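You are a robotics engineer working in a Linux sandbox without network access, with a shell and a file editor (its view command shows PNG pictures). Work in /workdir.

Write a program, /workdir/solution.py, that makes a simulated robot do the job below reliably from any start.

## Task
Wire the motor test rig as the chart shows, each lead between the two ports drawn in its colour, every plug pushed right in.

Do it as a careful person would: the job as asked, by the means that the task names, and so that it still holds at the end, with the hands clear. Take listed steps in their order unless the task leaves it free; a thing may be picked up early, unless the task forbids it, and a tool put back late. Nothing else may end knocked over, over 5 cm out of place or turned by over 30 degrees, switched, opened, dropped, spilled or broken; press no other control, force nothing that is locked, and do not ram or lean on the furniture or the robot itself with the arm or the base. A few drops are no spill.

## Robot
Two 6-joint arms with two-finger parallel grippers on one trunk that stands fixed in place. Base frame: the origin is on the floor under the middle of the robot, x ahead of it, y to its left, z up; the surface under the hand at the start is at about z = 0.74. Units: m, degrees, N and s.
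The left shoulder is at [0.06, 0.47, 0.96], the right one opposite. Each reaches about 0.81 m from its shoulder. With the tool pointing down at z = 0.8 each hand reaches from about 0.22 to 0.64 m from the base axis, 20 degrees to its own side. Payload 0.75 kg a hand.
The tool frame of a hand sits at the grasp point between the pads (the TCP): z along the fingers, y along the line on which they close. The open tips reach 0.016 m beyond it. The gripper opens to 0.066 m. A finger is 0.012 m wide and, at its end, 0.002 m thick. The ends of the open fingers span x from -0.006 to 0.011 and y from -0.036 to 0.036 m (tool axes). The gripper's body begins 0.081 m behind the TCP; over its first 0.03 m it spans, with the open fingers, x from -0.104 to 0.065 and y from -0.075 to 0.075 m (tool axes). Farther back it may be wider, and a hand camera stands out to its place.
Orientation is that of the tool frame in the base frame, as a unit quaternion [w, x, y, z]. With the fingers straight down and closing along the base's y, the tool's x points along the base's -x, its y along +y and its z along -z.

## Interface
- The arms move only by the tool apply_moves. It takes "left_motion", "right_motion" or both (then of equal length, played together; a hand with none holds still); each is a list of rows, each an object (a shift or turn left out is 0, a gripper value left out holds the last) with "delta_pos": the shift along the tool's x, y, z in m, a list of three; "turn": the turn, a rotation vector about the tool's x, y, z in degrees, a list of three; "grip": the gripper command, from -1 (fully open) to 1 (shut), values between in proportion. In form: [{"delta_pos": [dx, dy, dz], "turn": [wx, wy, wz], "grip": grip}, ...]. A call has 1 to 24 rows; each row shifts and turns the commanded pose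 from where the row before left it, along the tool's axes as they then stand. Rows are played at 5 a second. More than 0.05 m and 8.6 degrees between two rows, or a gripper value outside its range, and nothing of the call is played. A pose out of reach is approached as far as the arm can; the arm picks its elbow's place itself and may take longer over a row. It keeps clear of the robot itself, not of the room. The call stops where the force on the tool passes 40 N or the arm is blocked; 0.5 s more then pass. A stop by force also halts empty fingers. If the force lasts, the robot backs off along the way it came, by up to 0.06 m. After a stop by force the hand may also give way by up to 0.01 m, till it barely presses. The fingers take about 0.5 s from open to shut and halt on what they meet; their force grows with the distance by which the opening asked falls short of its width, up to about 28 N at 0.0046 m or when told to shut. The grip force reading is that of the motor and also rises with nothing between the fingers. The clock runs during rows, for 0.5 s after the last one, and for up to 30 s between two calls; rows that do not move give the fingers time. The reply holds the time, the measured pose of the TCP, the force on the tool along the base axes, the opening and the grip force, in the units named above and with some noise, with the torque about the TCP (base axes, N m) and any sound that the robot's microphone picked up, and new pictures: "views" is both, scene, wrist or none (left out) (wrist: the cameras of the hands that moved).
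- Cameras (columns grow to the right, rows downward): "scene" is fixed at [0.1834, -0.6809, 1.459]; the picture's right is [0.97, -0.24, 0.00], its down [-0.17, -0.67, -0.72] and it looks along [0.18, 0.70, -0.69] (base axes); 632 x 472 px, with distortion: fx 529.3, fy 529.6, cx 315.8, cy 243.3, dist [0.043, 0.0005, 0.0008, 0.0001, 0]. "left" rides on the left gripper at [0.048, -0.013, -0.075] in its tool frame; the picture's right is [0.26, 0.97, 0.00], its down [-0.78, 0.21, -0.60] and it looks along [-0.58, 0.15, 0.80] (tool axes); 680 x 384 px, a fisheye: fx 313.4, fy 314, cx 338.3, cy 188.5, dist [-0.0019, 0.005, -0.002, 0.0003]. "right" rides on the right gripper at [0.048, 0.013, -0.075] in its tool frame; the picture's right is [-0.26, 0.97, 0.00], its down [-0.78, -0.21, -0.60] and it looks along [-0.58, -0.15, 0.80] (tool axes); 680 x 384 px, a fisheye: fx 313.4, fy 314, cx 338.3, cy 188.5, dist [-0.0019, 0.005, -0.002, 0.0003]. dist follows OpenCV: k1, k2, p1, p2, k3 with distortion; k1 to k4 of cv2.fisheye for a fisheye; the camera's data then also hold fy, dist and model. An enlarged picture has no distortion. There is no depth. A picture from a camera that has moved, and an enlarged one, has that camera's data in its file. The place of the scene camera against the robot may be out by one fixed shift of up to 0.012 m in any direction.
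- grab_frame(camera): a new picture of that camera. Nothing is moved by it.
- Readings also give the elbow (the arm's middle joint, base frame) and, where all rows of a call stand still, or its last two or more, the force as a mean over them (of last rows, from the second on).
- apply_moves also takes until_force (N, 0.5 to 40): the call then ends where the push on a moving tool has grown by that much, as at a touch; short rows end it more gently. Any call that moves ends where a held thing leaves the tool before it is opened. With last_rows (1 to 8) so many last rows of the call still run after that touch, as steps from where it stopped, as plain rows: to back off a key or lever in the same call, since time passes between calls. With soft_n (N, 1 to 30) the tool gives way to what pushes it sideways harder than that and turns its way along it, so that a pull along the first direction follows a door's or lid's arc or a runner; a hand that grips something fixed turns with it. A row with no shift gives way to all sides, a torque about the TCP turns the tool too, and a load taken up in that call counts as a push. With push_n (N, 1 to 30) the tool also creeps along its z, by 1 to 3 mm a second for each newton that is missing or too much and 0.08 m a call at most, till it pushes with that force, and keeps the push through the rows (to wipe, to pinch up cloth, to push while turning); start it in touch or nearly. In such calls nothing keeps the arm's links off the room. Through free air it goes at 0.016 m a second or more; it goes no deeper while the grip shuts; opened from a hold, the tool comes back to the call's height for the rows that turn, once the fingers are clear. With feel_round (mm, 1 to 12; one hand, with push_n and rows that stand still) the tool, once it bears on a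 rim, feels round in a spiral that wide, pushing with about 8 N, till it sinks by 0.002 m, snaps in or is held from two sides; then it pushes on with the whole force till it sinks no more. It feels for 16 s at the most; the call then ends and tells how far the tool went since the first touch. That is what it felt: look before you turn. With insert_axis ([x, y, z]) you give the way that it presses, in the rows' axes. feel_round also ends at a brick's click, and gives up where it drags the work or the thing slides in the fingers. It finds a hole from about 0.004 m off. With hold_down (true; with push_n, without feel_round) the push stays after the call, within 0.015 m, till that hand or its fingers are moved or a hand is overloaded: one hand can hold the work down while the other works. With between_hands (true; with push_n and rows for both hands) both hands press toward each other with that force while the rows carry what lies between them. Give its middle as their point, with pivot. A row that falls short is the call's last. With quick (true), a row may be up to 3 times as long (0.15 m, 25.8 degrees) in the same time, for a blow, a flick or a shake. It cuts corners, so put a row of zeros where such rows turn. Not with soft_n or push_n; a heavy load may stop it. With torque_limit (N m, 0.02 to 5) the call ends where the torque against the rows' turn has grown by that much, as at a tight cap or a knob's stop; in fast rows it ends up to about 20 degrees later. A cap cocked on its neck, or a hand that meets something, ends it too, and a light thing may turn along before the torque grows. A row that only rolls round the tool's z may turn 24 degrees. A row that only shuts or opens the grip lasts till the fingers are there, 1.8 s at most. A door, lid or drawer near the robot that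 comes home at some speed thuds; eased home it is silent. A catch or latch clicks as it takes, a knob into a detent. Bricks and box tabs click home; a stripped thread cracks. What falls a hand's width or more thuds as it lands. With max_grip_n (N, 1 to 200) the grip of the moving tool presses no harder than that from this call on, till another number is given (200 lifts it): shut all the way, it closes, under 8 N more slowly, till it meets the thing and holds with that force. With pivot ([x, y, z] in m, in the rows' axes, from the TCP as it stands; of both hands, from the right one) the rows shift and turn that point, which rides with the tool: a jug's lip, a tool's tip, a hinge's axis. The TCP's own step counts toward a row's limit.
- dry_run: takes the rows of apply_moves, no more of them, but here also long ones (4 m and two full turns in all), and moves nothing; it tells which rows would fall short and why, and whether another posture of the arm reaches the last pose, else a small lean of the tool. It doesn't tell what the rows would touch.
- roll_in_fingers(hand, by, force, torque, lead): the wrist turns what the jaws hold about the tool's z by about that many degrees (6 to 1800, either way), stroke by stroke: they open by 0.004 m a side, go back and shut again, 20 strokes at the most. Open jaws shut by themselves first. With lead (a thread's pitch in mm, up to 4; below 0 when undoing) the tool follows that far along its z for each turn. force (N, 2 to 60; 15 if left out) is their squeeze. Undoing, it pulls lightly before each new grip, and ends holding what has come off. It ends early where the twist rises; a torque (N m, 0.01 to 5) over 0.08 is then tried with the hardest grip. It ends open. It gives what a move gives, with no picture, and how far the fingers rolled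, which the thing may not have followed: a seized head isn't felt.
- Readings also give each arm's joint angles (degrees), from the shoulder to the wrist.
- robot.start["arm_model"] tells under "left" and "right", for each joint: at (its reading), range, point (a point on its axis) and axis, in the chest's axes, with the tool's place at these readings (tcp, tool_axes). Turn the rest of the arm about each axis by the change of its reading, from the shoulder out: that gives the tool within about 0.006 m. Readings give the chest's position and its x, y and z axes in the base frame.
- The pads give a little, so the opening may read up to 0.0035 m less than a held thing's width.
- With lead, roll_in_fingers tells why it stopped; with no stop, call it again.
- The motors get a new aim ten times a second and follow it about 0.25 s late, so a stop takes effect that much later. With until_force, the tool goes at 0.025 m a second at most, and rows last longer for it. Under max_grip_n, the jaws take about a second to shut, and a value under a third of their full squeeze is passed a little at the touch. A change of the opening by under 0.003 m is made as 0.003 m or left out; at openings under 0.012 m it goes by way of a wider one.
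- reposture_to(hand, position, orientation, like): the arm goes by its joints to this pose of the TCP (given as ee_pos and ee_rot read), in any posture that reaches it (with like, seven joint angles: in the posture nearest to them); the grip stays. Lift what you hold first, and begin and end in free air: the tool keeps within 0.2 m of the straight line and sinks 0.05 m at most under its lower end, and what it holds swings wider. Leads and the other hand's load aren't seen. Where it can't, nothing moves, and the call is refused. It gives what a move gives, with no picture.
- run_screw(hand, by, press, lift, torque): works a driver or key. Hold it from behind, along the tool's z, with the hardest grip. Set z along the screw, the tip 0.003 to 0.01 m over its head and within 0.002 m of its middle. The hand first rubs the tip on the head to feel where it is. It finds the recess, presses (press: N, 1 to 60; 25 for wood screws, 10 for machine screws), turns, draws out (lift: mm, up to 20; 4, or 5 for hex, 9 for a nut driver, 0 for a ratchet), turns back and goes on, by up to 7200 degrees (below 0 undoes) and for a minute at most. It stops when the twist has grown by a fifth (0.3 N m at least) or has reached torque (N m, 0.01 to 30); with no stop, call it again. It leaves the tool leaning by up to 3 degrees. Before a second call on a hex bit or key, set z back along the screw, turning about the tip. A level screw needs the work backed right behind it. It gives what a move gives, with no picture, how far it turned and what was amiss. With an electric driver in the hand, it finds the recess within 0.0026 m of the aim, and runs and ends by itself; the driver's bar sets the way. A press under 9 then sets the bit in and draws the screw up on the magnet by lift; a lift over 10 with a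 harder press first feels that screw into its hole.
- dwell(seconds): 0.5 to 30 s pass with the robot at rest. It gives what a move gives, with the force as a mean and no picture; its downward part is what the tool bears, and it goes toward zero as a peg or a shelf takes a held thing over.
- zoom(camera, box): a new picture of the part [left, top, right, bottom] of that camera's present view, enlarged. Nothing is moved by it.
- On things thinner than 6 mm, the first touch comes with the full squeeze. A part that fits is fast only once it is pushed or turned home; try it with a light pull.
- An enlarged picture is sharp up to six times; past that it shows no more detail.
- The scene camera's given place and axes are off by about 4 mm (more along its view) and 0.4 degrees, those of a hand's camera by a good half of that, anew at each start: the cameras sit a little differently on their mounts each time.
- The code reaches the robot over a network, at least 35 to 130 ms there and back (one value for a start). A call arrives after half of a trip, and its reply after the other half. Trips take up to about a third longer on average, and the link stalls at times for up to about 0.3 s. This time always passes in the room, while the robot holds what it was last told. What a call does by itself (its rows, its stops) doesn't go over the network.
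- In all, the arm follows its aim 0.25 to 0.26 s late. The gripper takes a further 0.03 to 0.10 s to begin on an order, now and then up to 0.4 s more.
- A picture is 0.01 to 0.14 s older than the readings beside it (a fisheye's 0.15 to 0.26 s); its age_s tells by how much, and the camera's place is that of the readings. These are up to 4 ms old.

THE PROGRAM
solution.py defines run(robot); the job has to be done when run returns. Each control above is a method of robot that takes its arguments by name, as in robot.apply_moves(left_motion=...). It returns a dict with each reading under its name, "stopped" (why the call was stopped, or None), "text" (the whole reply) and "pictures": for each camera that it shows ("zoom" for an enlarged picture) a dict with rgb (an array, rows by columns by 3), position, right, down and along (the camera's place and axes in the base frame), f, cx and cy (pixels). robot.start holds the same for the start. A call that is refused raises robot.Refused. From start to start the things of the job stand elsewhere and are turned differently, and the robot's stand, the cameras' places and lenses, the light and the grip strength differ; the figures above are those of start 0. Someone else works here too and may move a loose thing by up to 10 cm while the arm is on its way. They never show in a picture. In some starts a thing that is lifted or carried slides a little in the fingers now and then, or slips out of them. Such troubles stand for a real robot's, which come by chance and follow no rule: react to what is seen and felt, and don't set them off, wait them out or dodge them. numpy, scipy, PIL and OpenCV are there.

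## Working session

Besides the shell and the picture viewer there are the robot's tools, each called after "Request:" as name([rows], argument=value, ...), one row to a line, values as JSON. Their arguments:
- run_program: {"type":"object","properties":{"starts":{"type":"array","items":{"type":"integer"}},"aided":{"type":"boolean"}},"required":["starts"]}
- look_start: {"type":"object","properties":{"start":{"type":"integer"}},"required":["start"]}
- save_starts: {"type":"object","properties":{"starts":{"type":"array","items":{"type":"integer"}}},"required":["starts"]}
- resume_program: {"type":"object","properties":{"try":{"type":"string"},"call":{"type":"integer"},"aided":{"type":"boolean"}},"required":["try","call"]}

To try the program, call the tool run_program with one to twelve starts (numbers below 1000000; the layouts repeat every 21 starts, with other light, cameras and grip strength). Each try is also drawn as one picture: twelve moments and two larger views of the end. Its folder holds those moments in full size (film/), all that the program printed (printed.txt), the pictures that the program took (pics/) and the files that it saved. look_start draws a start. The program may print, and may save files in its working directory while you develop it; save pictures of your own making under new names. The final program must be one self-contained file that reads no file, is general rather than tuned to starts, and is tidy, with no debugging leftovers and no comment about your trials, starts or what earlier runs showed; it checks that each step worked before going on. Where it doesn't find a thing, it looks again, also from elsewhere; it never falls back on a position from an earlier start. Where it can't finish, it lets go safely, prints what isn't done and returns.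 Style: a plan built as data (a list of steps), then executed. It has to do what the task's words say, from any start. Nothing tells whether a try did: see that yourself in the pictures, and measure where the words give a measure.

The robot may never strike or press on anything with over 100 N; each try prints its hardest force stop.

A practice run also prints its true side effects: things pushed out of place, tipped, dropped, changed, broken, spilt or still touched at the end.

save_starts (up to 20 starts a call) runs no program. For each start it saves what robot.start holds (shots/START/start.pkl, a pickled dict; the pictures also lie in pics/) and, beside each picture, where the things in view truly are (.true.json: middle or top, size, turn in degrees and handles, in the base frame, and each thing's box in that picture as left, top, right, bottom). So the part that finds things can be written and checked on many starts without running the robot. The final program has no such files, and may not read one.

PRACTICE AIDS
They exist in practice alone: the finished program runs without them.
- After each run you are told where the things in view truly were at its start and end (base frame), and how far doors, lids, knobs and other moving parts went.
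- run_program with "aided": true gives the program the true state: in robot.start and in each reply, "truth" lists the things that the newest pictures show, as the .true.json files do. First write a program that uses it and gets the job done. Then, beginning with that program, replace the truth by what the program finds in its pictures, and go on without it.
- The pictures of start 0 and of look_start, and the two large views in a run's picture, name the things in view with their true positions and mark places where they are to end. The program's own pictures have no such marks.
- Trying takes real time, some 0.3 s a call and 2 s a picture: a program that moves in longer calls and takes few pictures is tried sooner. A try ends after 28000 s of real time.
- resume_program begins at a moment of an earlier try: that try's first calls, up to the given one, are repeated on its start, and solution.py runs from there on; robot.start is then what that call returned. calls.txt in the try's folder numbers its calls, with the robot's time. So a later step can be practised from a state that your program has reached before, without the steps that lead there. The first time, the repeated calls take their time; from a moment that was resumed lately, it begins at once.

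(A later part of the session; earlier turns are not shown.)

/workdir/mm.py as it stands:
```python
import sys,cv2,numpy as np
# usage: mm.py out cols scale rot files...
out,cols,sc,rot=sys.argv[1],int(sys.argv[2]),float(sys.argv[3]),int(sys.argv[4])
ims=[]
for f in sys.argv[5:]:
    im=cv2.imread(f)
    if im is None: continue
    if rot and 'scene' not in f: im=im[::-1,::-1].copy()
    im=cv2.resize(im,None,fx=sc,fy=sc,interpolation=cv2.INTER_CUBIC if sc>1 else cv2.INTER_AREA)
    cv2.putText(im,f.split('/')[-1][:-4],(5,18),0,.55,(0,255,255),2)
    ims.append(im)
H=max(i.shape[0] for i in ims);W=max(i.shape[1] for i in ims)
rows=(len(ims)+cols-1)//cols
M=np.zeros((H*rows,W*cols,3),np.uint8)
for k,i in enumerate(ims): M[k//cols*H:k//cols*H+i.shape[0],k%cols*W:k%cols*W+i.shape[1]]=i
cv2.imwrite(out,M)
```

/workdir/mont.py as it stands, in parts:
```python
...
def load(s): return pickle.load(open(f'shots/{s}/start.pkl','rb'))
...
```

View /workdir/v/a.png

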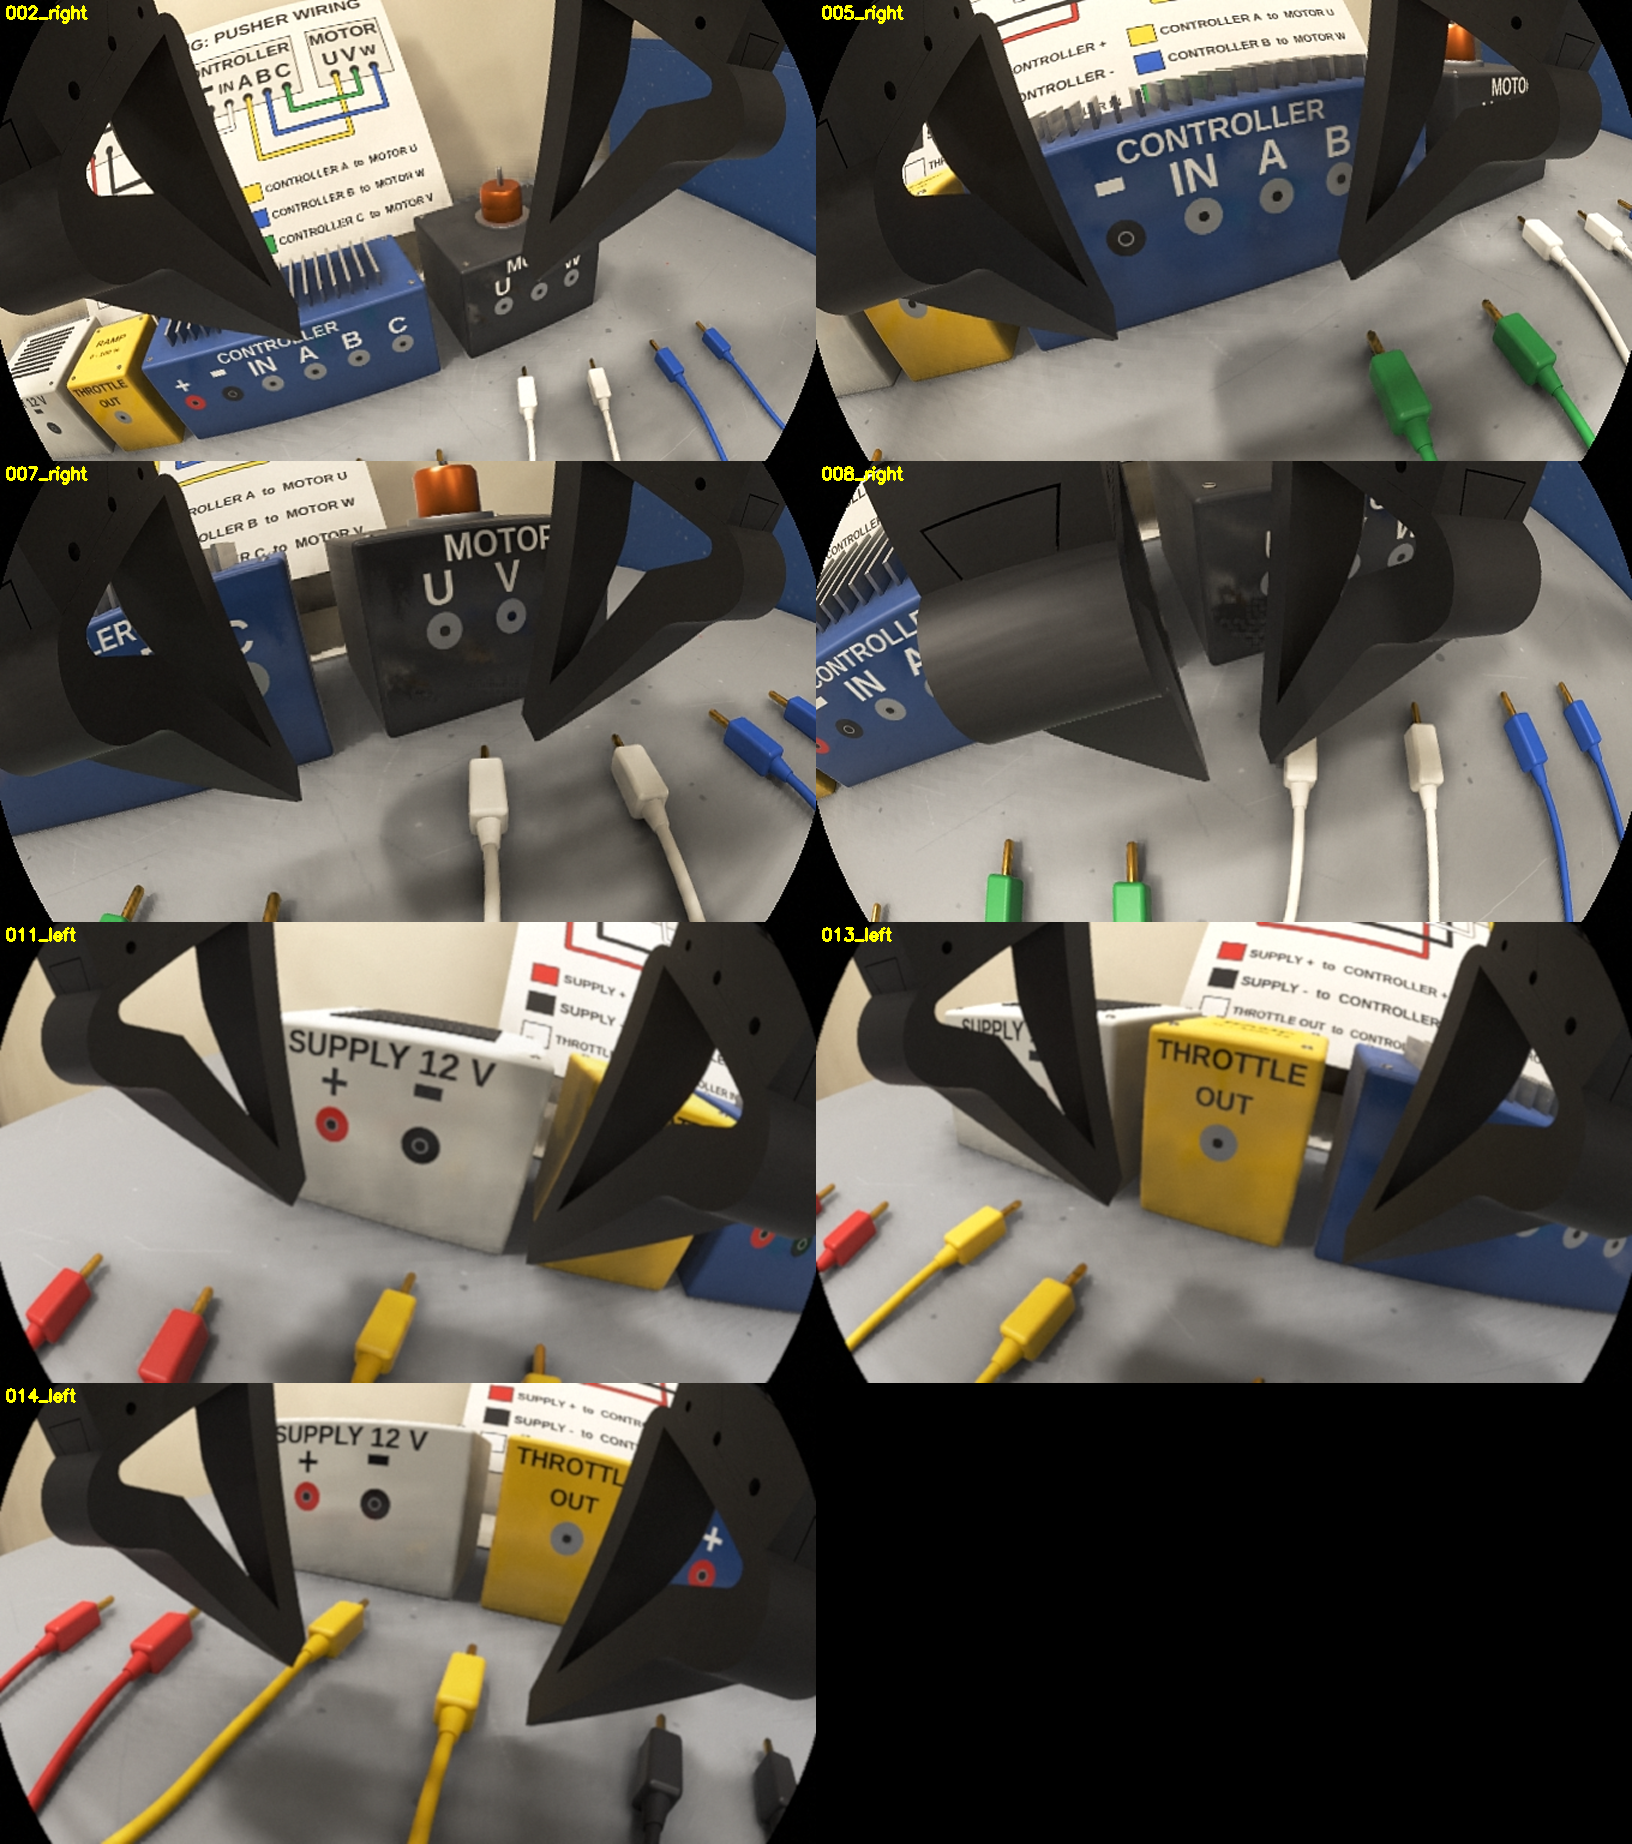

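View /workdir/v/b.png

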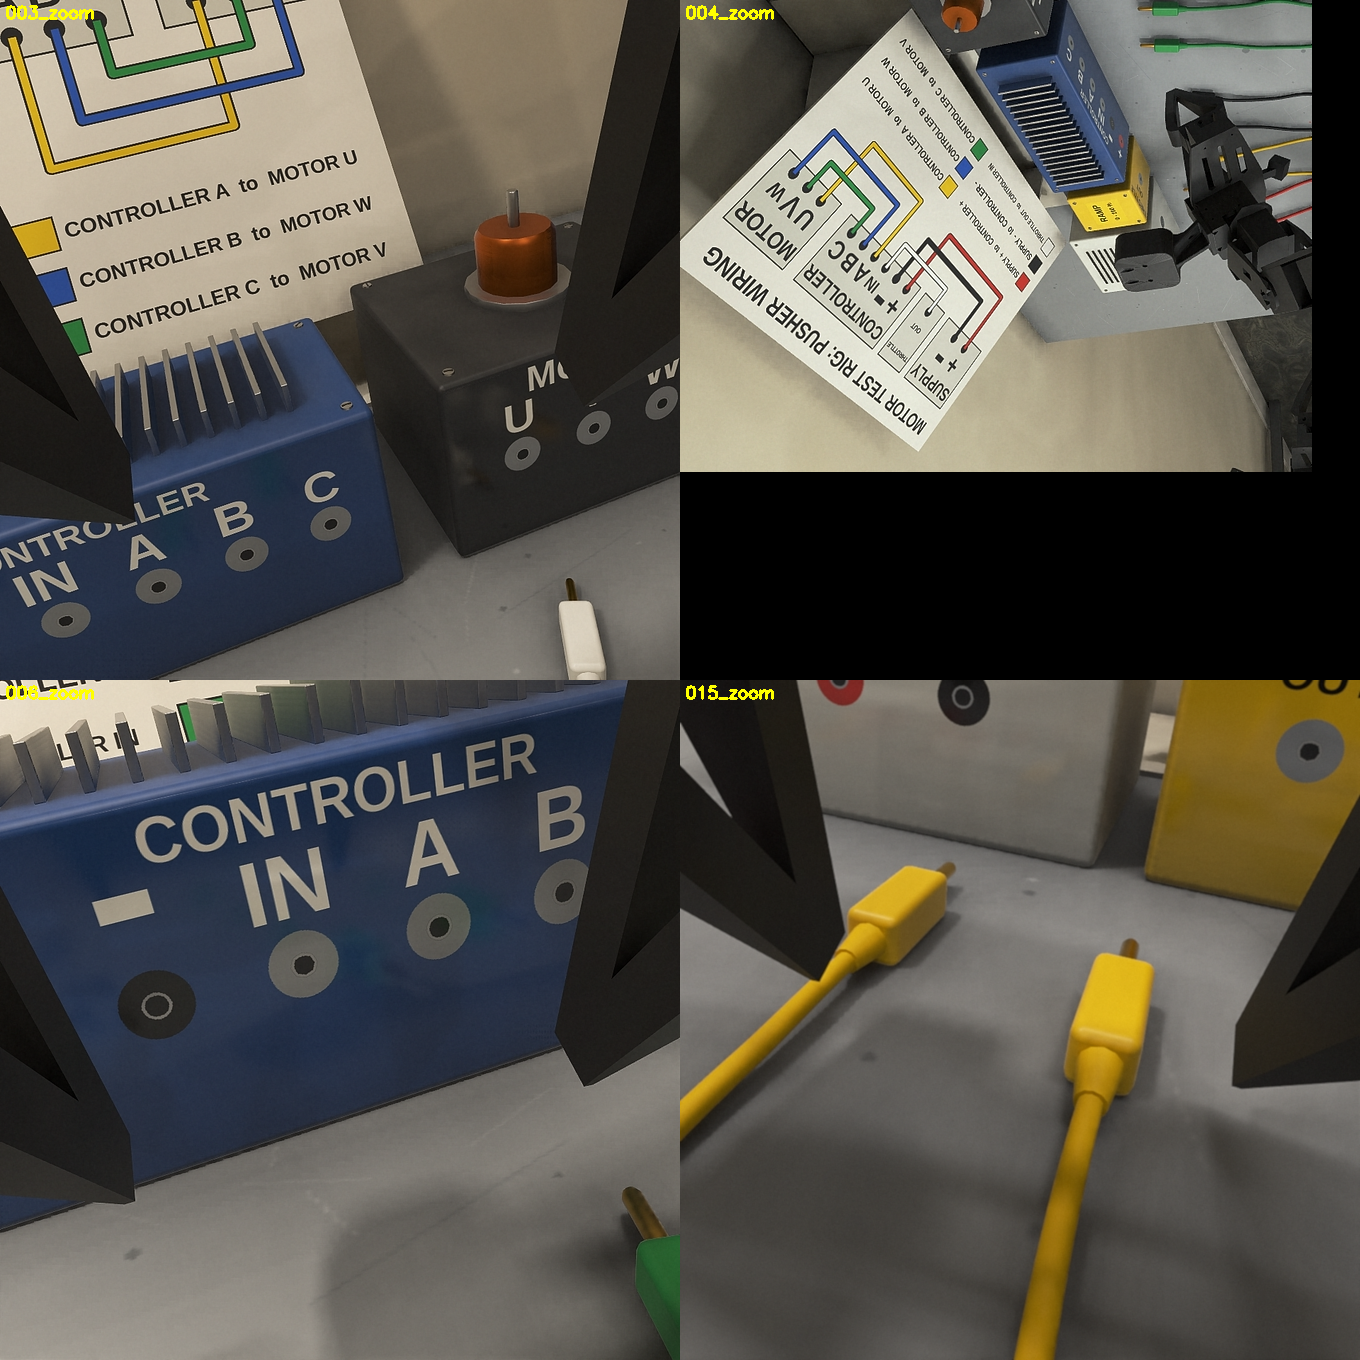

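```bash
cd /workdir; cat > lib0.py <<'E'
import numpy as np, pickle, cv2, os
from scipy.spatial.transform import Rotation as Rot
np.set_printoptions(precision=4,suppress=True,linewidth=200)
def q2R(q): return Rot.from_quat([q[1],q[2],q[3],q[0]]).as_matrix()
def toolR(yaw,pitch):
    return Rot.from_euler('z',yaw,degrees=True).as_matrix()@Rot.from_euler('y',-pitch,degrees=True).as_matrix()@np.diag([-1.,1,-1])
class Ctl:
    def __init__(s,robot):
        s.robot=robot; st=robot.start; s.log=[]
        s.cmd={h:(np.array(st[h+'_ee_pos']),q2R(st[h+'_ee_rot'])) for h in('left','right')}
    def go(s,h,p,R,grip=None,step=.03,hold=0,tag='',quiet=False,**k):
        p0,R0=s.cmd[h]; p=np.array(p,float)
        rv=Rot.from_matrix(R0.T@R).as_rotvec()
        n=int(max(1,np.ceil(np.linalg.norm(p-p0)/step),np.ceil(np.degrees(np.linalg.norm(rv))/6)))
        rows=[]
        for i in range(n):
            Ri=R0@Rot.from_rotvec(rv*i/n).as_matrix()
            rows.append({'delta_pos':list(Ri.T@(p-p0)/n),'turn':list(np.degrees(rv)/n)})
            if grip is not None: rows[-1]['grip']=grip
        rows+=[{}]*hold
        r=s.robot.apply_moves(**{h+'_motion':rows},**k)
        s.cmd[h]=(p,R)
        s.log.append((tag,h,p,R,r))
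        if not quiet: print(tag,h,p,'err',np.round((np.array(r[h+'_ee_pos'])-p)*1000,1),np.round(np.degrees(Rot.from_matrix(q2R(r[h+'_ee_rot'])@R.T).as_rotvec()),2),r[h+'_contact_force'],r['stopped'],r['time'],r[h+'_finger_gap'],r[h+'_finger_force'])
        s.r=r
        return r
    def save(s): pickle.dump((s.robot.start,s.log),open('log.pkl','wb'))
E
cat lib0.py > solution.py; cat >> solution.py <<'E'
def run(robot):
    c=Ctl(robot)
    print(robot.dry_run(right_motion=[{}])['text'])
    print(robot.dry_run(right_motion=[{'delta_pos':[-1,0,0]}])['text'])
    c.go('left',[.30,.30,1.0],toolR(0,0))
    for P,R in (([.42,-.05,.82],toolR(0,25)),([.42,.15,.82],toolR(0,25)),([.42,-.25,.82],toolR(0,25))):
        P=np.array(P)
        c.go('right',P,R,hold=2)
        for ax in range(3):
            e=np.eye(3)[ax]
            for d in [2,4,6,8,10,12,14,16,14,12,10,8,6,4,2,0,-2,-4,-6,-8,-10,-12,-14,-16,-12,-8,-4,0]:
                c.go('right',P+e*d/1000,R,tag=f'ax{ax} {d}',quiet=True)
        for ax in range(3):
            e=np.eye(3)[ax]
            for d in [1,2,3,4,2,0,-2,-4,-2,0]:
                c.go('right',P,Rot.from_rotvec(e*d,degrees=True).as_matrix()@R,tag=f'rot{ax} {d}',quiet=True)
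        for i in range(3):
            r=robot.dwell(seconds=3); print(r['right_ee_pos'],r['right_ee_rot'],r['right_joint angles'])
    c.save()
E
```

```text
(no output)
```

Request:
run_program(starts=[0])

```text
start 0: the program ran to its end; ended at 307 s after 357 calls; force stops 0; side effects: none; picture: runs/004_start0/film.png
truly, at the start (base frame, m): red test lead middle [0.265, 0.265, 0.743]; red plug middle [0.374, 0.322, 0.746], turned -74.0 degrees; red plug middle [0.388, 0.27, 0.746], turned -75.0 degrees; black test lead middle [0.275, 0.103, 0.743]; black plug middle [0.391, 0.096, 0.746], turned -107.0 degrees; black plug middle [0.388, 0.043, 0.746], turned -112.0 degrees; white test lead middle [0.313, -0.156, 0.743]; white plug middle [0.432, -0.182, 0.746], turned -115.0 degrees; white plug middle [0.409, -0.231, 0.746], turned -115.0 degrees; yellow test lead middle [0.301, 0.19, 0.743]; yellow plug middle [0.43, 0.214, 0.746], turned -90.0 degrees; yellow plug middle [0.411, 0.162, 0.746], turned -89.0 degrees; blue test lead middle [0.269, -0.289, 0.743]; blue plug middle [0.392, -0.29, 0.746], turned -103.0 degrees; blue plug middle [0.38, -0.343, 0.746], turned -103.0 degrees; green test lead middle [0.283, -0.044, 0.743]
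truly, at the end (base frame, m): red test lead middle [0.265, 0.265, 0.743]; red plug middle [0.374, 0.322, 0.746], turned -74.0 degrees; red plug middle [0.388, 0.27, 0.746], turned -75.0 degrees; black test lead middle [0.275, 0.103, 0.743]; black plug middle [0.391, 0.096, 0.746], turned -107.0 degrees; black plug middle [0.388, 0.043, 0.746], turned -112.0 degrees; white test lead middle [0.313, -0.156, 0.743]; white plug middle [0.432, -0.182, 0.746], turned -115.0 degrees; white plug middle [0.409, -0.231, 0.746], turned -115.0 degrees; yellow test lead middle [0.301, 0.19, 0.743]; yellow plug middle [0.43, 0.214, 0.746], turned -90.0 degrees; yellow plug middle [0.411, 0.162, 0.746], turned -89.0 degrees; blue test lead middle [0.269, -0.289, 0.743]; blue plug middle [0.392, -0.29, 0.746], turned -103.0 degrees; blue plug middle [0.38, -0.343, 0.746], turned -103.0 degrees; green test lead middle [0.283, -0.044, 0.743]
every row is in reach
right hand would fall short: row 1 (row 1: the arm is stretched; short by 0.822 m and 0.0 degrees; no clear posture reaches the last pose from here)
 left [0.3 0.3 1. ] err [ 1.3 -2.4 -1.5] [0.11 0.69 0.  ] [5.0, -3.9, 1.3] None 2.1 0.0661 0.2
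 right [ 0.42 -0.05  0.82] err [-0.3 -2.6  3.8] [ 0.05  0.04 -0.22] [-4.7, -7.7, 1.9] None 4.6 0.0661 0.1
[0.4198, -0.0496, 0.8142] [0.213, 0.002, 0.977, -0.007] [56.8, 41.8, 0.0, 77.7, -27.3, 50.5, 72.6]
[0.4198, -0.0499, 0.8141] [0.212, 0.002, 0.977, -0.007] [56.7, 41.8, 0.0, 77.8, -27.3, 50.4, 72.6]
[0.4201, -0.0508, 0.814] [0.212, 0.002, 0.977, -0.007] [56.7, 41.8, 0.0, 77.9, -27.3, 50.4, 72.6]
 right [0.42 0.15 0.82] err [  3.3 -83.8   5.1] [ 0.5  -0.54 -0.12] [-2.7, -4.5, 0.9] None 104.3 0.0661 0.0
[0.4125, 0.0539, 0.8021] [0.215, -0.002, 0.977, -0.006] [62.9, 64.1, 0.0, 36.3, -23.7, 70.1, 69.0]
[0.4126, 0.0538, 0.8027] [0.215, -0.002, 0.977, -0.006] [62.9, 64.0, 0.0, 36.3, -23.7, 70.1, 69.0]
[0.4127, 0.0538, 0.8034] [0.215, -0.001, 0.977, -0.005] [62.9, 63.9, 0.0, 36.4, -23.7, 70.0, 69.0]
 right [ 0.42 -0.25  0.82] err [ -4.5 -91.6 -11.6] [0.78 0.63 0.17] [6.6, 3.5, -4.3] None 208.5 0.0661 0.1
[0.4169, -0.3421, 0.8123] [0.217, 0.0, 0.976, 0.007] [24.6, 13.2, 0.0, 131.6, -38.8, 15.1, 60.4]
[0.4166, -0.342, 0.8123] [0.217, -0.001, 0.976, 0.008] [24.7, 13.2, 0.0, 131.6, -38.8, 15.0, 60.4]
[0.4165, -0.3419, 0.8124] [0.217, -0.001, 0.976, 0.008] [24.7, 13.1, 0.0, 131.7, -38.8, 15.0, 60.4]
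```

```bash
cd /workdir; cat > kin.py <<'E'
import numpy as np
from scipy.spatial.transform import Rotation as Rot
J=[0,1,3,4,5,6]
def rodr(a,t):
    K=np.array([[0,-a[2],a[1]],[a[2],0,-a[0]],[-a[1],a[0],0]])
    return np.eye(3)+np.sin(t)*K+(1-np.cos(t))*K@K
class Kin:
    def __init__(s,st,h):
        m=st['arm_model'][h]; C=np.array(st['chest axes']).T; o=np.array(st['chest position'])
        s.q0=np.radians(np.array(m['at'])[J]); s.pt=np.array(m['point'])[J]@C.T+o
        a=np.array(m['axis'])[J]@C.T; s.ax=a/np.linalg.norm(a,axis=1)[:,None]
        s.p0=C@m['tcp']+o; s.R0=Rot.from_matrix(C@np.array(m['tool_axes']).T).as_matrix()
        s.lim=np.radians(np.array(m['range'])[J])
    def fk(s,q):
        R=np.eye(3);t=np.zeros(3);A=[];P=[]
        for i in range(6):
            A.append(R@s.ax[i]);P.append(R@s.pt[i]+t)
            Ri=rodr(s.ax[i],q[i]-s.q0[i]); t=t+R@(s.pt[i]-Ri@s.pt[i]); R=R@Ri
        p=R@s.p0+t;A=np.array(A)
        return p,R@s.R0,np.vstack([np.cross(A,p-np.array(P)).T,A.T])
    def ik(s,p,R,q):
        q=q.copy()
        for i in range(50):
            p1,R1,Jm=s.fk(q)
            e=np.r_[p-p1,Rot.from_matrix(R@R1.T).as_rotvec()]
            if np.abs(e).max()<1e-7: break
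            q+=np.linalg.solve(Jm.T@Jm+1e-6*np.eye(6),Jm.T@e)
        return q
E
cat > t.py <<'E'
from lib0 import *; from kin import *
st,log=pickle.load(open('runs/004_start0/log.pkl','rb'))
k=Kin(st,'right')
np.set_printoptions(precision=2,suppress=True,linewidth=200,formatter={'float':lambda x:f'{x:6.2f}'})
for tag,h,p,R,r in log[1:116]:
    q=np.radians(np.array(r[h+'_joint angles'])[J])
    pm=np.array(r[h+'_ee_pos']);Rm=q2R(r[h+'_ee_rot'])
    qm=k.ik(pm,Rm,q); qc=k.ik(p,R,q)
    if tag[:3] in('ax0','ax2','rot'): print(f'{tag:8}',(pm-[.42,-.05,.82])*1000,np.degrees(qm-qc),np.round(r[h+'_contact_force'],0))
print(np.degrees(qm-q),k.fk(q)[0]-pm)
E
python3 t.py
```

```text
ax0 2    [  1.40   0.00   4.40] [  0.10  -0.54   0.14  -0.07   0.31   0.36] [ -5.00  -9.00   2.00]
ax0 4    [  2.40  -0.10   4.30] [  0.18  -0.67   0.41  -0.12   0.17   0.29] [ -6.00  -8.00   1.00]
ax0 6    [  4.80   0.60   4.20] [  0.19  -0.52   0.14  -0.08   0.27   0.22] [ -6.00  -9.00   0.00]
ax0 8    [  6.80   0.60   4.00] [  0.19  -0.50   0.15  -0.09   0.25   0.24] [ -6.00  -9.00   2.00]
ax0 10   [  8.90   0.80   4.10] [  0.19  -0.47   0.07  -0.07   0.29   0.21] [ -6.00  -9.00   1.00]
ax0 12   [ 11.10   0.90   3.90] [  0.17  -0.41   0.01  -0.07   0.29   0.20] [ -6.00  -8.00   0.00]
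ax0 14   [ 12.90   0.90   4.60] [  0.19  -0.50   0.03  -0.05   0.36   0.18] [ -6.00  -8.00   2.00]
ax0 16   [ 15.00   1.00   4.10] [  0.19  -0.43  -0.00  -0.06   0.32   0.20] [ -5.00  -9.00   1.00]
ax0 14   [ 15.10   1.00   4.10] [ -0.00  -0.21  -0.42   0.05   0.42  -0.12] [ -3.00  -4.00   1.00]
ax0 12   [ 14.10   0.70   3.30] [ -0.13  -0.02  -0.66   0.19   0.52  -0.01] [  3.00   3.00   2.00]
ax0 10   [ 12.50   0.60   2.20] [ -0.19   0.18  -0.84   0.30   0.59  -0.26] [  2.00   3.00   1.00]
ax0 8    [  9.90  -0.10  -0.20] [ -0.13   0.36  -0.66   0.07   0.51   0.02] [  3.00   4.00   1.00]
ax0 6    [  7.80  -0.40  -2.00] [ -0.16   0.56  -0.71   0.13   0.51  -0.02] [  3.00   5.00   0.00]
ax0 4    [  5.70  -0.90  -4.00] [ -0.17   0.81  -0.78   0.12   0.60  -0.01] [  5.00   6.00   1.00]
ax0 2    [  3.70  -1.30  -5.10] [ -0.20   0.94  -0.82   0.19   0.65  -0.08] [  4.00   5.00   0.00]
ax0 0    [  1.00  -2.10  -7.30] [ -0.20   1.12  -0.76   0.29   0.71  -0.11] [  5.00   7.00  -1.00]
ax0 -2   [ -1.40  -2.80  -9.60] [ -0.18   1.32  -0.64   0.13   0.63  -0.02] [  5.00   8.00  -2.00]
ax0 -4   [ -2.90  -2.30 -10.30] [ -0.20   1.50  -0.83   0.15   0.61  -0.17] [  5.00   8.00  -1.00]
ax0 -6   [ -5.20  -2.50 -11.70] [ -0.17   1.72  -0.98   0.18   0.80  -0.19] [  5.00   8.00  -2.00]
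ax0 -8   [ -7.10  -2.90 -12.90] [ -0.21   1.80  -0.85   0.12   0.60  -0.11] [  6.00   8.00  -1.00]
ax0 -10  [-10.30  -3.70 -15.10] [ -0.16   1.95  -0.72   0.21   0.64  -0.08] [  7.00   9.00  -3.00]
ax0 -12  [-11.60  -3.80 -15.80] [ -0.21   2.13  -0.91   0.19   0.74  -0.14] [  6.00   9.00  -4.00]
ax0 -14  [-13.10  -3.80 -15.80] [ -0.23   2.16  -0.92   0.05   0.69  -0.06] [  6.00   9.00  -3.00]
ax0 -16  [-15.20  -3.50 -15.80] [ -0.20   2.20  -0.98   0.07   0.72  -0.05] [  6.00   9.00  -3.00]
ax0 -12  [-14.80  -3.80 -15.60] [  0.13   1.79  -0.25  -0.11   0.54   0.37] [  1.00   2.00  -3.00]
ax0 -8   [-11.20  -4.00 -13.50] [  0.16   1.41   0.04  -0.19   0.47   0.33] [ -2.00  -2.00  -3.00]
ax0 -4   [ -7.10  -2.60 -10.30] [  0.18   1.03   0.09  -0.09   0.31   0.26] [ -2.00  -4.00  -3.00]
ax0 0    [ -3.10  -1.80  -6.90] [  0.21   0.54   0.35  -0.13   0.06   0.44] [ -3.00  -5.00  -1.00]
ax2 2    [  1.20  -2.30   1.60] [ -0.20  -0.01   0.09  -0.07   0.17   0.29] [ -3.00  -5.00   1.00]
ax2 4    [  1.20  -2.00   2.10] [ -0.15   0.15   0.15  -0.29  -0.06   0.44] [ -2.00  -5.00  -0.00]
ax2 6    [  0.90  -2.50   2.00] [ -0.14   0.39   0.12  -0.32   0.00   0.49] [ -3.00  -4.00  -0.00]
ax2 8    [  0.30  -2.90   2.00] [ -0.14   0.62   0.03  -0.16   0.16   0.39] [ -2.00  -6.00  -0.00]
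ax2 10   [  0.10  -3.10   2.30] [ -0.14   0.80   0.03  -0.12   0.12   0.29] [ -2.00  -4.00  -1.00]
ax2 12   [ -0.30  -3.60   2.40] [ -0.12   1.00   0.02  -0.15   0.21   0.34] [ -2.00  -4.00  -2.00]
ax2 14   [ -0.50  -3.80   2.50] [ -0.12   1.13   0.18  -0.25  -0.05   0.52] [  1.00  -0.00  -3.00]
ax2 16   [ -1.20  -4.40   2.60] [ -0.06   1.34   0.16  -0.29   0.14   0.47] [ -1.00  -3.00  -3.00]
ax2 14   [ -1.20  -4.20   3.00] [ -0.05   1.14   0.02  -0.17   0.45   0.29] [ -1.00  -4.00  -2.00]
ax2 12   [ -1.20  -3.90   3.10] [ -0.05   0.93  -0.03  -0.03   0.58   0.12] [  0.00   1.00  -2.00]
ax2 10   [ -0.90  -3.40   3.50] [ -0.06   0.66  -0.01  -0.01   0.53   0.08] [  1.00   0.00  -1.00]
ax2 8    [ -0.30  -2.30   3.70] [ -0.06   0.54  -0.21   0.06   0.58  -0.04] [ -0.00   0.00   1.00]
ax2 6    [  0.10  -1.40   3.90] [ -0.08   0.31  -0.23   0.14   0.46  -0.01] [  0.00   2.00   1.00]
ax2 4    [  0.30  -1.10   4.20] [ -0.07   0.08  -0.25   0.14   0.54  -0.06] [  1.00   1.00   1.00]
ax2 2    [  0.60  -0.80   4.30] [ -0.09  -0.09  -0.39   0.29   0.75  -0.04] [ -1.00  -0.00   2.00]
ax2 0    [  1.20   0.20   4.20] [ -0.08  -0.29  -0.35   0.18   0.50   0.06] [ -0.00  -2.00   2.00]
ax2 -2   [  1.50   0.70   4.30] [ -0.07  -0.47  -0.42   0.18   0.59   0.00] [ -0.00  -0.00   3.00]
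ax2 -4   [  1.40   0.80   2.50] [ -0.06  -0.49  -0.43   0.19   0.62  -0.00] [ -0.00  -1.00   3.00]
ax2 -6   [  1.50   0.90   1.00] [ -0.06  -0.52  -0.48   0.23   0.69  -0.06] [ -1.00  -2.00   3.00]
ax2 -8   [  1.80   1.20  -1.50] [ -0.07  -0.40  -0.60   0.23   0.68  -0.07] [ -1.00  -1.00   3.00]
ax2 -10  [  1.70   1.20  -3.10] [ -0.06  -0.47  -0.56   0.25   0.68  -0.20] [ -0.00  -0.00   2.00]
ax2 -12  [  2.00   1.30  -5.00] [ -0.09  -0.44  -0.64   0.28   0.72  -0.26] [ -0.00  -2.00   2.00]
ax2 -14  [  2.00   1.50  -7.40] [ -0.07  -0.37  -0.68   0.27   0.70  -0.23] [ -1.00  -2.00   3.00]
ax2 -16  [  2.00   1.90  -9.00] [ -0.04  -0.44  -0.61   0.17   0.57  -0.11] [  1.00   0.00   3.00]
ax2 -12  [  2.00   1.70  -9.30] [ -0.03   0.04  -0.58  -0.09   0.24   0.23] [ -1.00  -1.00   1.00]
ax2 -8   [  1.30   0.50  -9.70] [ -0.04   0.44  -0.47  -0.14   0.14   0.25] [  0.00   1.00  -1.00]
ax2 -4   [  0.30  -1.10 -10.10] [ -0.03   0.89  -0.47  -0.06   0.37   0.12] [ -1.00  -1.00  -2.00]
ax2 0    [ -0.60  -2.40 -10.30] [ -0.05   1.19  -0.19  -0.10   0.13   0.29] [ -0.00  -0.00  -2.00]
rot0 1   [ -0.60  -1.60 -12.60] [ -0.03   1.67  -0.70   0.15   0.41  -0.37] [  6.00   9.00  -2.00]
rot0 2   [ -1.40  -2.60 -16.20] [  0.01   1.97  -0.52  -0.02   0.28  -0.23] [  6.00   9.00  -3.00]
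rot0 3   [ -1.60  -2.60 -15.70] [  0.11   1.99  -0.64  -0.24   0.60  -0.29] [  6.00  10.00  -4.00]
rot0 4   [ -1.10  -2.10 -15.20] [ -0.01   1.92  -0.64   0.09   0.35  -0.22] [  6.00  10.00  -4.00]
rot0 2   [ -1.70  -5.30 -13.60] [ -0.27   1.09   0.59   0.26  -0.42   0.09] [ -1.00  -2.00  -3.00]
rot0 0   [  0.50  -2.10  -2.30] [ -0.22   0.23  -0.07   0.32   0.26  -0.20] [ -4.00  -6.00  -0.00]
rot0 -2  [  1.60  -0.70   3.70] [ -0.22  -0.44   0.06   0.18   0.02   0.16] [ -4.00  -8.00   1.00]
rot0 -4  [  1.10  -0.80   3.30] [ -0.14  -0.50   0.30  -0.06  -0.16   0.42] [ -5.00  -8.00   1.00]
rot0 -2  [  0.20   1.30  -1.30] [  0.13   0.46  -0.56  -0.16   0.34  -0.37] [  3.00   5.00  -0.00]
rot0 0   [ -0.30  -0.10  -8.30] [  0.11   1.35  -0.91  -0.06   0.69  -0.15] [  4.00   8.00  -1.00]
rot1 1   [ -0.90  -1.10 -10.00] [  0.14   1.24  -0.26  -0.48   0.08   0.47] [  3.00   4.00  -2.00]
rot1 2   [ -2.70  -2.00 -11.10] [  0.16   0.99   0.41  -0.33  -0.39   0.32] [ -3.00  -3.00  -3.00]
rot1 3   [ -2.00  -2.20  -8.90] [  0.06   0.77   0.33  -0.14  -0.22   0.24] [ -3.00  -4.00  -2.00]
rot1 4   [ -1.60  -1.40  -5.50] [  0.15   0.52   0.14  -0.34   0.08   0.20] [ -4.00  -5.00  -1.00]
rot1 2   [  0.90  -2.20  -7.50] [ -0.26   0.97  -0.42   0.32   0.25  -0.40] [  5.00   6.00  -1.00]
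rot1 0   [  0.70  -2.10  -9.10] [ -0.25   1.23  -0.61   0.43   0.38  -0.23] [  5.00   8.00  -2.00]
rot1 -2  [  0.70  -2.60 -11.70] [ -0.20   1.61  -0.78   0.24   0.55  -0.42] [  5.00   8.00  -2.00]
rot1 -4  [  0.70  -3.50 -13.70] [ -0.32   1.81  -0.84   0.63   0.60  -0.54] [  6.00  10.00  -2.00]
rot1 -2  [ -3.10  -2.60 -14.90] [  0.16   1.57   0.02  -0.14   0.01  -0.26] [ -3.00  -2.00  -3.00]
rot1 0   [ -3.10  -3.20 -13.40] [  0.14   1.26   0.31  -0.25  -0.10   0.48] [ -2.00  -4.00  -2.00]
rot2 1   [ -2.60  -2.80 -12.60] [  0.15   1.45  -0.26  -0.09   0.55   0.02] [ -2.00   0.00  -2.00]
rot2 2   [ -2.10  -1.10 -12.30] [  0.27   1.63  -0.59  -0.35   0.58   0.44] [  4.00   6.00  -2.00]
rot2 3   [ -2.10  -1.70 -14.50] [  0.21   1.80  -0.47  -0.35   0.35   0.66] [  6.00  10.00  -3.00]
rot2 4   [ -1.80  -1.80 -15.20] [  0.22   1.96  -0.62  -0.45   0.49   0.41] [  5.00   9.00  -4.00]
rot2 2   [ -2.40  -3.80 -15.10] [  0.02   1.57   0.03  -0.09   0.10  -0.23] [ -1.00  -2.00  -2.00]
rot2 0   [ -0.70  -3.80 -10.70] [ -0.18   1.11  -0.02   0.15   0.17  -0.57] [ -2.00  -2.00  -1.00]
rot2 -2  [ -0.10  -4.00  -8.00] [ -0.28   0.66   0.28   0.20  -0.11  -0.21] [ -2.00  -5.00  -2.00]
rot2 -4  [  0.80  -2.90  -4.00] [ -0.27   0.26   0.29   0.04  -0.21  -0.38] [ -4.00  -6.00  -1.00]
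rot2 -2  [  0.70  -0.50  -3.40] [ -0.02   0.68  -0.61  -0.05   0.56   0.02] [  2.00   4.00  -1.00]
rot2 0   [ -0.10   0.50  -5.50] [  0.07   1.04  -0.93   0.18   0.71  -0.05] [  4.00   6.00  -0.00]
[ -0.00  -0.09   0.06   0.05  -0.04  -0.08] [  0.00  -0.00  -0.00]
```

```bash
cd /workdir; cat > lib1.py <<'E'
import numpy as np, pickle, cv2, os
from scipy.spatial.transform import Rotation as Rot
np.set_printoptions(precision=4,suppress=True,linewidth=200)
def q2R(q): return Rot.from_quat([q[1],q[2],q[3],q[0]]).as_matrix()
def R2q(R):
    x,y,z,w=Rot.from_matrix(R).as_quat(); return [w,x,y,z]
def toolR(yaw,pitch,roll=0):
    return Rot.from_euler('ZXY',[yaw,roll,-pitch],degrees=True).as_matrix()@np.diag([-1.,1,-1])
E
tail -n +3 kin.py >> lib1.py; cat >> lib1.py <<'E'
LOG=[]
class Arm:
    def __init__(s,robot,h):
        s.robot=robot;s.h=h;s.k=Kin(robot.start,h)
        s.read(robot.start); s.cmd=(s.p,s.R); s.qc=s.q.copy()
        s.mid=np.radians([0,.5,-.3,0,.2,0]); s.half=np.radians([.18,1.0,.45,.2,.3,.3])
    def read(s,r):
        h=s.h;s.r=r;s.p=np.array(r[h+'_ee_pos']);s.R=q2R(r[h+'_ee_rot'])
        s.q=s.k.ik(s.p,s.R,np.radians(np.array(r[h+'_joint angles'])[J]))
        s.gap=r[h+'_finger_gap']
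    def play(s,poses,grip=None,hold=0,tag='',**kw):
        rows=[];p0,R0=s.cmd
        for p,R in poses:
            rows.append({'delta_pos':list(R0.T@(p-p0)),'turn':list(Rot.from_matrix(R0.T@R).as_rotvec(degrees=True))})
            if grip is not None: rows[-1]['grip']=grip
            p0,R0=p,R
        rows+=[{}]*hold
        r=s.robot.apply_moves(**{s.h+'_motion':rows},**kw)
        qp=s.q; s.read(r); s.cmd=(p0,R0); s.qc=s.k.ik(p0,R0,s.q)
        LOG.append((tag,s.h,p0,R0,s.qc,s.q,{k:v for k,v in r.items() if k!='pictures'}))
        return r
    def repost(s,p,R):
        r=s.robot.reposture_to(hand=s.h,position=list(p),orientation=R2q(R))
        s.read(r); s.cmd=(np.array(p),R); s.qc=s.k.ik(*s.cmd,s.q)
    def line(s,p,R,step=.02,**kw):
        p=np.array(p,float);rv=Rot.from_matrix(s.R.T@R).as_rotvec()
        n=int(max(1,np.ceil(np.linalg.norm(p-s.p)/step),np.ceil(np.degrees(np.linalg.norm(rv))/4)))
        n=min(n,22)
        q=s.q.copy();qc=s.qc.copy();poses=[];q0=s.q.copy()
        for i in range(1,n+1):
            qn=s.k.ik(s.p+(p-s.p)*i/n,s.R@Rot.from_rotvec(rv*i/n).as_matrix(),q)
            d=qn-q; mv=np.abs(d)>np.radians(.02)
            qc=np.where(mv,qn-s.mid+np.sign(d)*s.half,qc+d); q=qn
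            poses.append(s.k.fk(qc)[:2])
        r=s.play(poses,**kw)
        # learn
        e=s.q-s.qc; moved=(np.abs(s.q-q0)>np.radians(.12))&mv&(np.sign(s.q-q0)==np.sign(d))
        lo,hi=s.mid-s.half,s.mid+s.half
        stuck=mv&~moved&((q-s.q)*np.sign(d)>np.radians(.05))
        lo=np.where(moved&(d>0),e,np.where(stuck&(d>0),np.minimum(lo,e)-np.minimum(np.abs(q-s.q),np.radians(.15)),lo))
        hi=np.where(moved&(d<0),e,np.where(stuck&(d<0),np.maximum(hi,e)+np.minimum(np.abs(q-s.q),np.radians(.15)),hi))
        if kw.get('tag','')!='nolearn': s.mid=(lo+hi)/2;s.half=np.maximum((hi-lo)/2,0)
        return r
    def go(s,p,R,tol=.0007,n=5,**kw):
        out=[]
        for i in range(n):
            s.line(p,R,**kw); e=s.p-p; out.append(np.round(e*1000,1))
            if np.linalg.norm(e)<tol: break
        print(s.h,np.array(p),*out,'rot',np.round(Rot.from_matrix(s.R@R.T).as_rotvec(degrees=True),1),s.r[s.h+'_contact_force'],s.gap,s.r['stopped'])
    def grip(s,g,**kw):
        r=s.play([s.cmd],grip=g,hold=2,**kw); print('grip',g,s.gap,r[s.h+'_finger_force']); return r
def save(robot): pickle.dump((robot.start,LOG),open('log.pkl','wb'))
def wz(robot,h,box=[230,60,450,280]):
    robot.grab_frame(camera=h); robot.zoom(camera=h,box=box)
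E
cat lib1.py > solution.py; cat >> solution.py <<'E'
def run(robot):
    L=Arm(robot,'left');R=Arm(robot,'right')
    L.repost([.30,.30,1.0],toolR(0,0)); print(L.r['text'][:200])
    R.repost([.36,-.2,.9],toolR(0,20))
    for pitch,c,yaw in ((30,[0.392,-0.29],-13),(15,[0.432,-0.182],-25)):
        a=np.array([np.cos(np.radians(yaw)),np.sin(np.radians(yaw)),0]); T=toolR(yaw,pitch)
        body=np.array([*c,.746])-a*.008
        tcp=body-T[:,2]*.010
        R.go(tcp+[0,0,.06],T,grip=0.0)
        wz(robot,'right')
        R.go(tcp+[0,0,.015],T)
        wz(robot,'right')
        R.go(tcp+[0,0,.002],T,n=2,tag='nolearn')
        wz(robot,'right')
        R.grip(1)
        R.go(tcp+[0,0,.04],T)
        wz(robot,'right')
        R.go([.46,-.17,.79],toolR(-12,pitch))
        wz(robot,'right')
        robot.zoom(camera='scene',box=[340,230,540,400])
        R.go(tcp+[0,0,.04],T)
        R.go(tcp+[0,0,.003],T,n=2,tag='nolearn')
        R.grip(0)
        R.go(tcp+[0,0,.06],T)
    print(np.degrees(R.mid),np.degrees(R.half))
    save(robot)
E
```

```text
(no output)
```

Request:
run_program(starts=[0])

```text
start 0: the program ran to its end; ended at 69 s after 93 calls; force stops 2, the hardest at 54 N; side effects: none; picture: runs/005_start0/film.png
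truly, at the start (base frame, m): red test lead middle [0.265, 0.265, 0.743]; red plug middle [0.374, 0.322, 0.746], turned -74.0 degrees; red plug middle [0.388, 0.27, 0.746], turned -75.0 degrees; black test lead middle [0.275, 0.103, 0.743]; black plug middle [0.391, 0.096, 0.746], turned -107.0 degrees; black plug middle [0.388, 0.043, 0.746], turned -112.0 degrees; white test lead middle [0.313, -0.156, 0.743]; white plug middle [0.432, -0.182, 0.746], turned -115.0 degrees; white plug middle [0.409, -0.231, 0.746], turned -115.0 degrees; yellow test lead middle [0.301, 0.19, 0.743]; yellow plug middle [0.43, 0.214, 0.746], turned -90.0 degrees; yellow plug middle [0.411, 0.162, 0.746], turned -89.0 degrees; blue test lead middle [0.269, -0.289, 0.743]; blue plug middle [0.392, -0.29, 0.746], turned -103.0 degrees; blue plug middle [0.38, -0.343, 0.746], turned -103.0 degrees; green test lead middle [0.283, -0.044, 0.743]
truly, at the end (base frame, m): red test lead middle [0.265, 0.265, 0.743]; red plug middle [0.374, 0.322, 0.746], turned -74.0 degrees; red plug middle [0.388, 0.27, 0.746], turned -75.0 degrees; black test lead middle [0.275, 0.103, 0.743]; black plug middle [0.391, 0.096, 0.746], turned -107.0 degrees; black plug middle [0.388, 0.043, 0.746], turned -112.0 degrees; white test lead middle [0.319, -0.146, 0.743]; white plug middle [0.429, -0.186, 0.746], turned -123.0 degrees; white plug middle [0.41, -0.232, 0.746], turned -120.0 degrees; yellow test lead middle [0.301, 0.19, 0.743]; yellow plug middle [0.43, 0.214, 0.746], turned -90.0 degrees; yellow plug middle [0.411, 0.162, 0.746], turned -89.0 degrees; blue test lead middle [0.271, -0.291, 0.743]; blue plug middle [0.392, -0.304, 0.746], turned -108.0 degrees; blue plug middle [0.38,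 -0.343, 0.746], turned -103.0 degrees; green test lead middle [0.283, -0.044, 0.743]
2.9 -2.6 -4.2] [ 0.1 -1.   0.5] [ 0.8 -0.6 -0.5] [-0.8  1.4 -0.6] rot [ 0.2  0.1 -0.1] [3.8, 2.4, -5.3] 0.033 None
right [ 0.3793 -0.2871  0.7697] [-0.2 -0.   0.9] [-0.3 -1.1 -1. ] [0.8 2.5 1.5] [0.2 0.6 0.3] rot [ 0.2 -0.1 -0.1] [-0.3, 1.8, 1.7] 0.033 None
right [ 0.3793 -0.2871  0.7567] [ 0.1 -0.5  3.6] [ 0.1 -0.5  3.6] rot [ 0.  -0.4 -0.7] [-18.7, -5.6, 24.9] 0.035 None
grip 1 0.0196 0.1
right [ 0.3793 -0.2871  0.7947] [-0.1 -4.1  8.2] [ 2.1 -0.1  9.1] [ 0.4  0.2 -0.1] rot [-0.1  0.   0.2] [-4.1, -2.9, 3.2] 0.0196 None
right [ 0.46 -0.17  0.79] [ 2.1 -7.5 -3.6] [ 0.7  1.5 -2.5] [-2.2 -8.1 -6.8] [ 1.3 -2.6  0.8] [0.3 0.  0.7] rot [ 0.6 -0.  -1. ] [-0.6, 0.5, -4.0] 0.0196 None
right [ 0.3793 -0.2871  0.7947] [-1.   5.5  5.5] [-0.3  0.5  1.4] [-1.4  2.6 -0.4] [ 1.4 -0.   0.2] [-0.6 -1.5 -0.1] rot [ 0.   0.2 -0.8] [4.4, 4.9, -5.7] 0.0196 None
right [ 0.3793 -0.2871  0.7577] [ 2.1  1.3 14.1] [ 2.2  1.3 14.3] rot [ 0.4 -1.1 -0.1] [0.2, 0.9, 3.9] 0.0224 None
grip 0 0.0333 0.1
right [ 0.3793 -0.2871  0.8147] [ 1.4  1.2 19.1] [ 3.4  2.1 16.7] [ 1.3  0.9 -0.2] [-0.8 -2.6  2.3] [-0.1 -0.8 -0.2] rot [-0.1 -0.2  0. ] [-5.3, -3.3, 3.8] 0.0333 None
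right [ 0.4224 -0.1775  0.8157] [11.6 -6.9 -4.4] [ 0.9  0.7 -3.2] [ 2.  -3.  -4.3] [-1.3 -0.4 -1.4] [ 6.5 -4.   3.9] rot [-1.7 -1.8  2. ] [5.9, 5.6, -3.0] 0.0333 None
right [ 0.4224 -0.1775  0.7707] [-0.  -1.4 -0.3] [-1.1 -1.3 -2.1] [-0.5  0.   0.7] [1.7 0.7 1.7] [-0.7 -1.8 -1.4] rot [-0.1 -0.1 -0.3] [1.7, 1.3, 3.3] 0.0333 None
right [ 0.4224 -0.1775  0.7577] [-1.3 -2.3  1. ] [-1.  -2.1  1. ] rot [-0.3  0.1  0. ] [-7.2, -5.4, 11.4] 0.0347 None
grip 1 0.0109 27.9
right [ 0.4224 -0.1775  0.7957] [1.2 0.6 0. ] [0.3 1.  1. ] [-0.   0.3 -1.2] [ 0.8 -0.6  0.6] [-0.2  0.3  0.6] rot [-0.1 -0.   0.3] [-4.3, -6.5, 0.9] 0.0109 None
right [ 0.46 -0.17  0.79] [-5.4 -1.7 -3.2] [-5.1 -0.7 -3.6] [-5.  -0.3 -3.5] [-5.3 -0.5 -3.7] [-4.8  0.4 -3.3] rot [ 0.3  1.  -0.4] [-26.5, -8.2, -7.2] 0.0109 None
right [ 0.4224 -0.1775  0.7957] [7.8 4.4 9.2] [  9.3 -13.4   0.3] [10.1  7.5  5.4] [1.8 1.6 1. ] [-0.5 -2.2 -0.2] rot [-0.5  0.2  0.9] [0.6, 1.3, 2.6] 0.0109 None
right [ 0.4224 -0.1775  0.7587] [0.9 0.  0.7] [-0.2  0.   0.2] rot [ 0.  -0.1 -0.3] [-3.1, -3.6, 1.7] 0.0109 None
grip 0 0.0328 0.0
right [ 0.4224 -0.1775  0.8157] [-0.6  1.2  0.8] [2.6 2.3 4. ] [-1.7 -0.9 -1.1] [-1.9 -2.3 -3.8] [0.6 1.2 0.6] rot [ 0.  -0.1 -0. ] [-0.3, -1.8, -5.0] 0.0328 None
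[-0.5615 -2.6802  1.7825 -1.6061  1.6329  2.3268] [0.1721 1.1773 0.1819 0.041  0.0986 0.2306]
```

```bash
cd /workdir; head -8 runs/005_start0/printed.txt | cut -c1-250; ls runs/005_start0/pics/*.png | wc -l; P=runs/005_start0/pics; python3 mm.py v/a.png 3 .9 1 $(ls $P/*_right.png | tail -n +2); python3 - <<'E'
from lib1 import *
st,log=pickle.load(open('runs/005_start0/log.pkl','rb'))
for i,(tag,h,p,R,qc,q,r) in enumerate(log):
    if r['stopped'] or i in (9,10,11,12,13): print(i,r['stopped'],p,r[h+'_ee_pos'],r[h+'_contact_force'],r['text'][:150] if r['stopped'] else '')
E
```

```text
time: 1.6
left_ee_pos: [0.3001, 0.2985, 0.9927]
left_ee_rot: [-0.012, -0.003, 1.0, 0.009]
left_contact_force: [4.9, -4.1, 1.2]
left_wrist_torque: [0.08, 0.17, 0.04]
left_finger_gap: 0.0661
left_finger
right [ 0.3793 -0.2871  0.8147] [-5.  -2.8 -5.7] [-2.9 -2.6 -4.2] [ 0.1 -1.   0.5] [ 0.8 -0.6 -0.5] [-0.8  1.4 -0.6] rot [ 0.2  0.1 -0.1] [3.8, 2.4, -5.3] 0.033 None
25
9 None [ 0.3832 -0.2849  0.758 ] [0.3794, -0.2876, 0.7603] [-18.7, -7.0, 25.3] 
10 None [ 0.3832 -0.2849  0.758 ] [0.3794, -0.2876, 0.7603] [-18.7, -5.6, 24.9] 
11 stopped in row 1 (right hand): the force on the tool passed its limit at 54 N (the readings are from after the stop); the commanded pose is now the measured one [ 0.3832 -0.2849  0.758 ] [0.3796, -0.2919, 0.7602] [1.3, 2.0, 0.6] time: 14.5
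left_ee_pos: [0.2997, 0.2999, 0.9922]
left_ee_rot: [-0.011, -0.003, 1.0, 0.008]
left_contact_force: [2.6, -0.9, 2.3]
left_mean force: [3.48
12 None [ 0.3861 -0.2809  0.8092] [0.3792, -0.2912, 0.8029] [1.5, 0.4, -3.8] 
13 None [ 0.3857 -0.2772  0.7991] [0.3814, -0.2872, 0.8038] [-4.2, -3.7, 3.2] 
25 stopped in row 2 (right hand): the force on the tool passed its limit at 40 N (the readings are from after the stop); the commanded pose is now the measured one [ 0.381  -0.2768  0.751 ] [0.3814, -0.2858, 0.7718] [0.7, -2.2, 5.6] time: 29.3
left_ee_pos: [0.2991, 0.2999, 0.9915]
left_ee_rot: [-0.011, -0.003, 1.0, 0.008]
left_contact_force: [0.6, -0.2, 0.3]
left_wrist_torque: [0.
```

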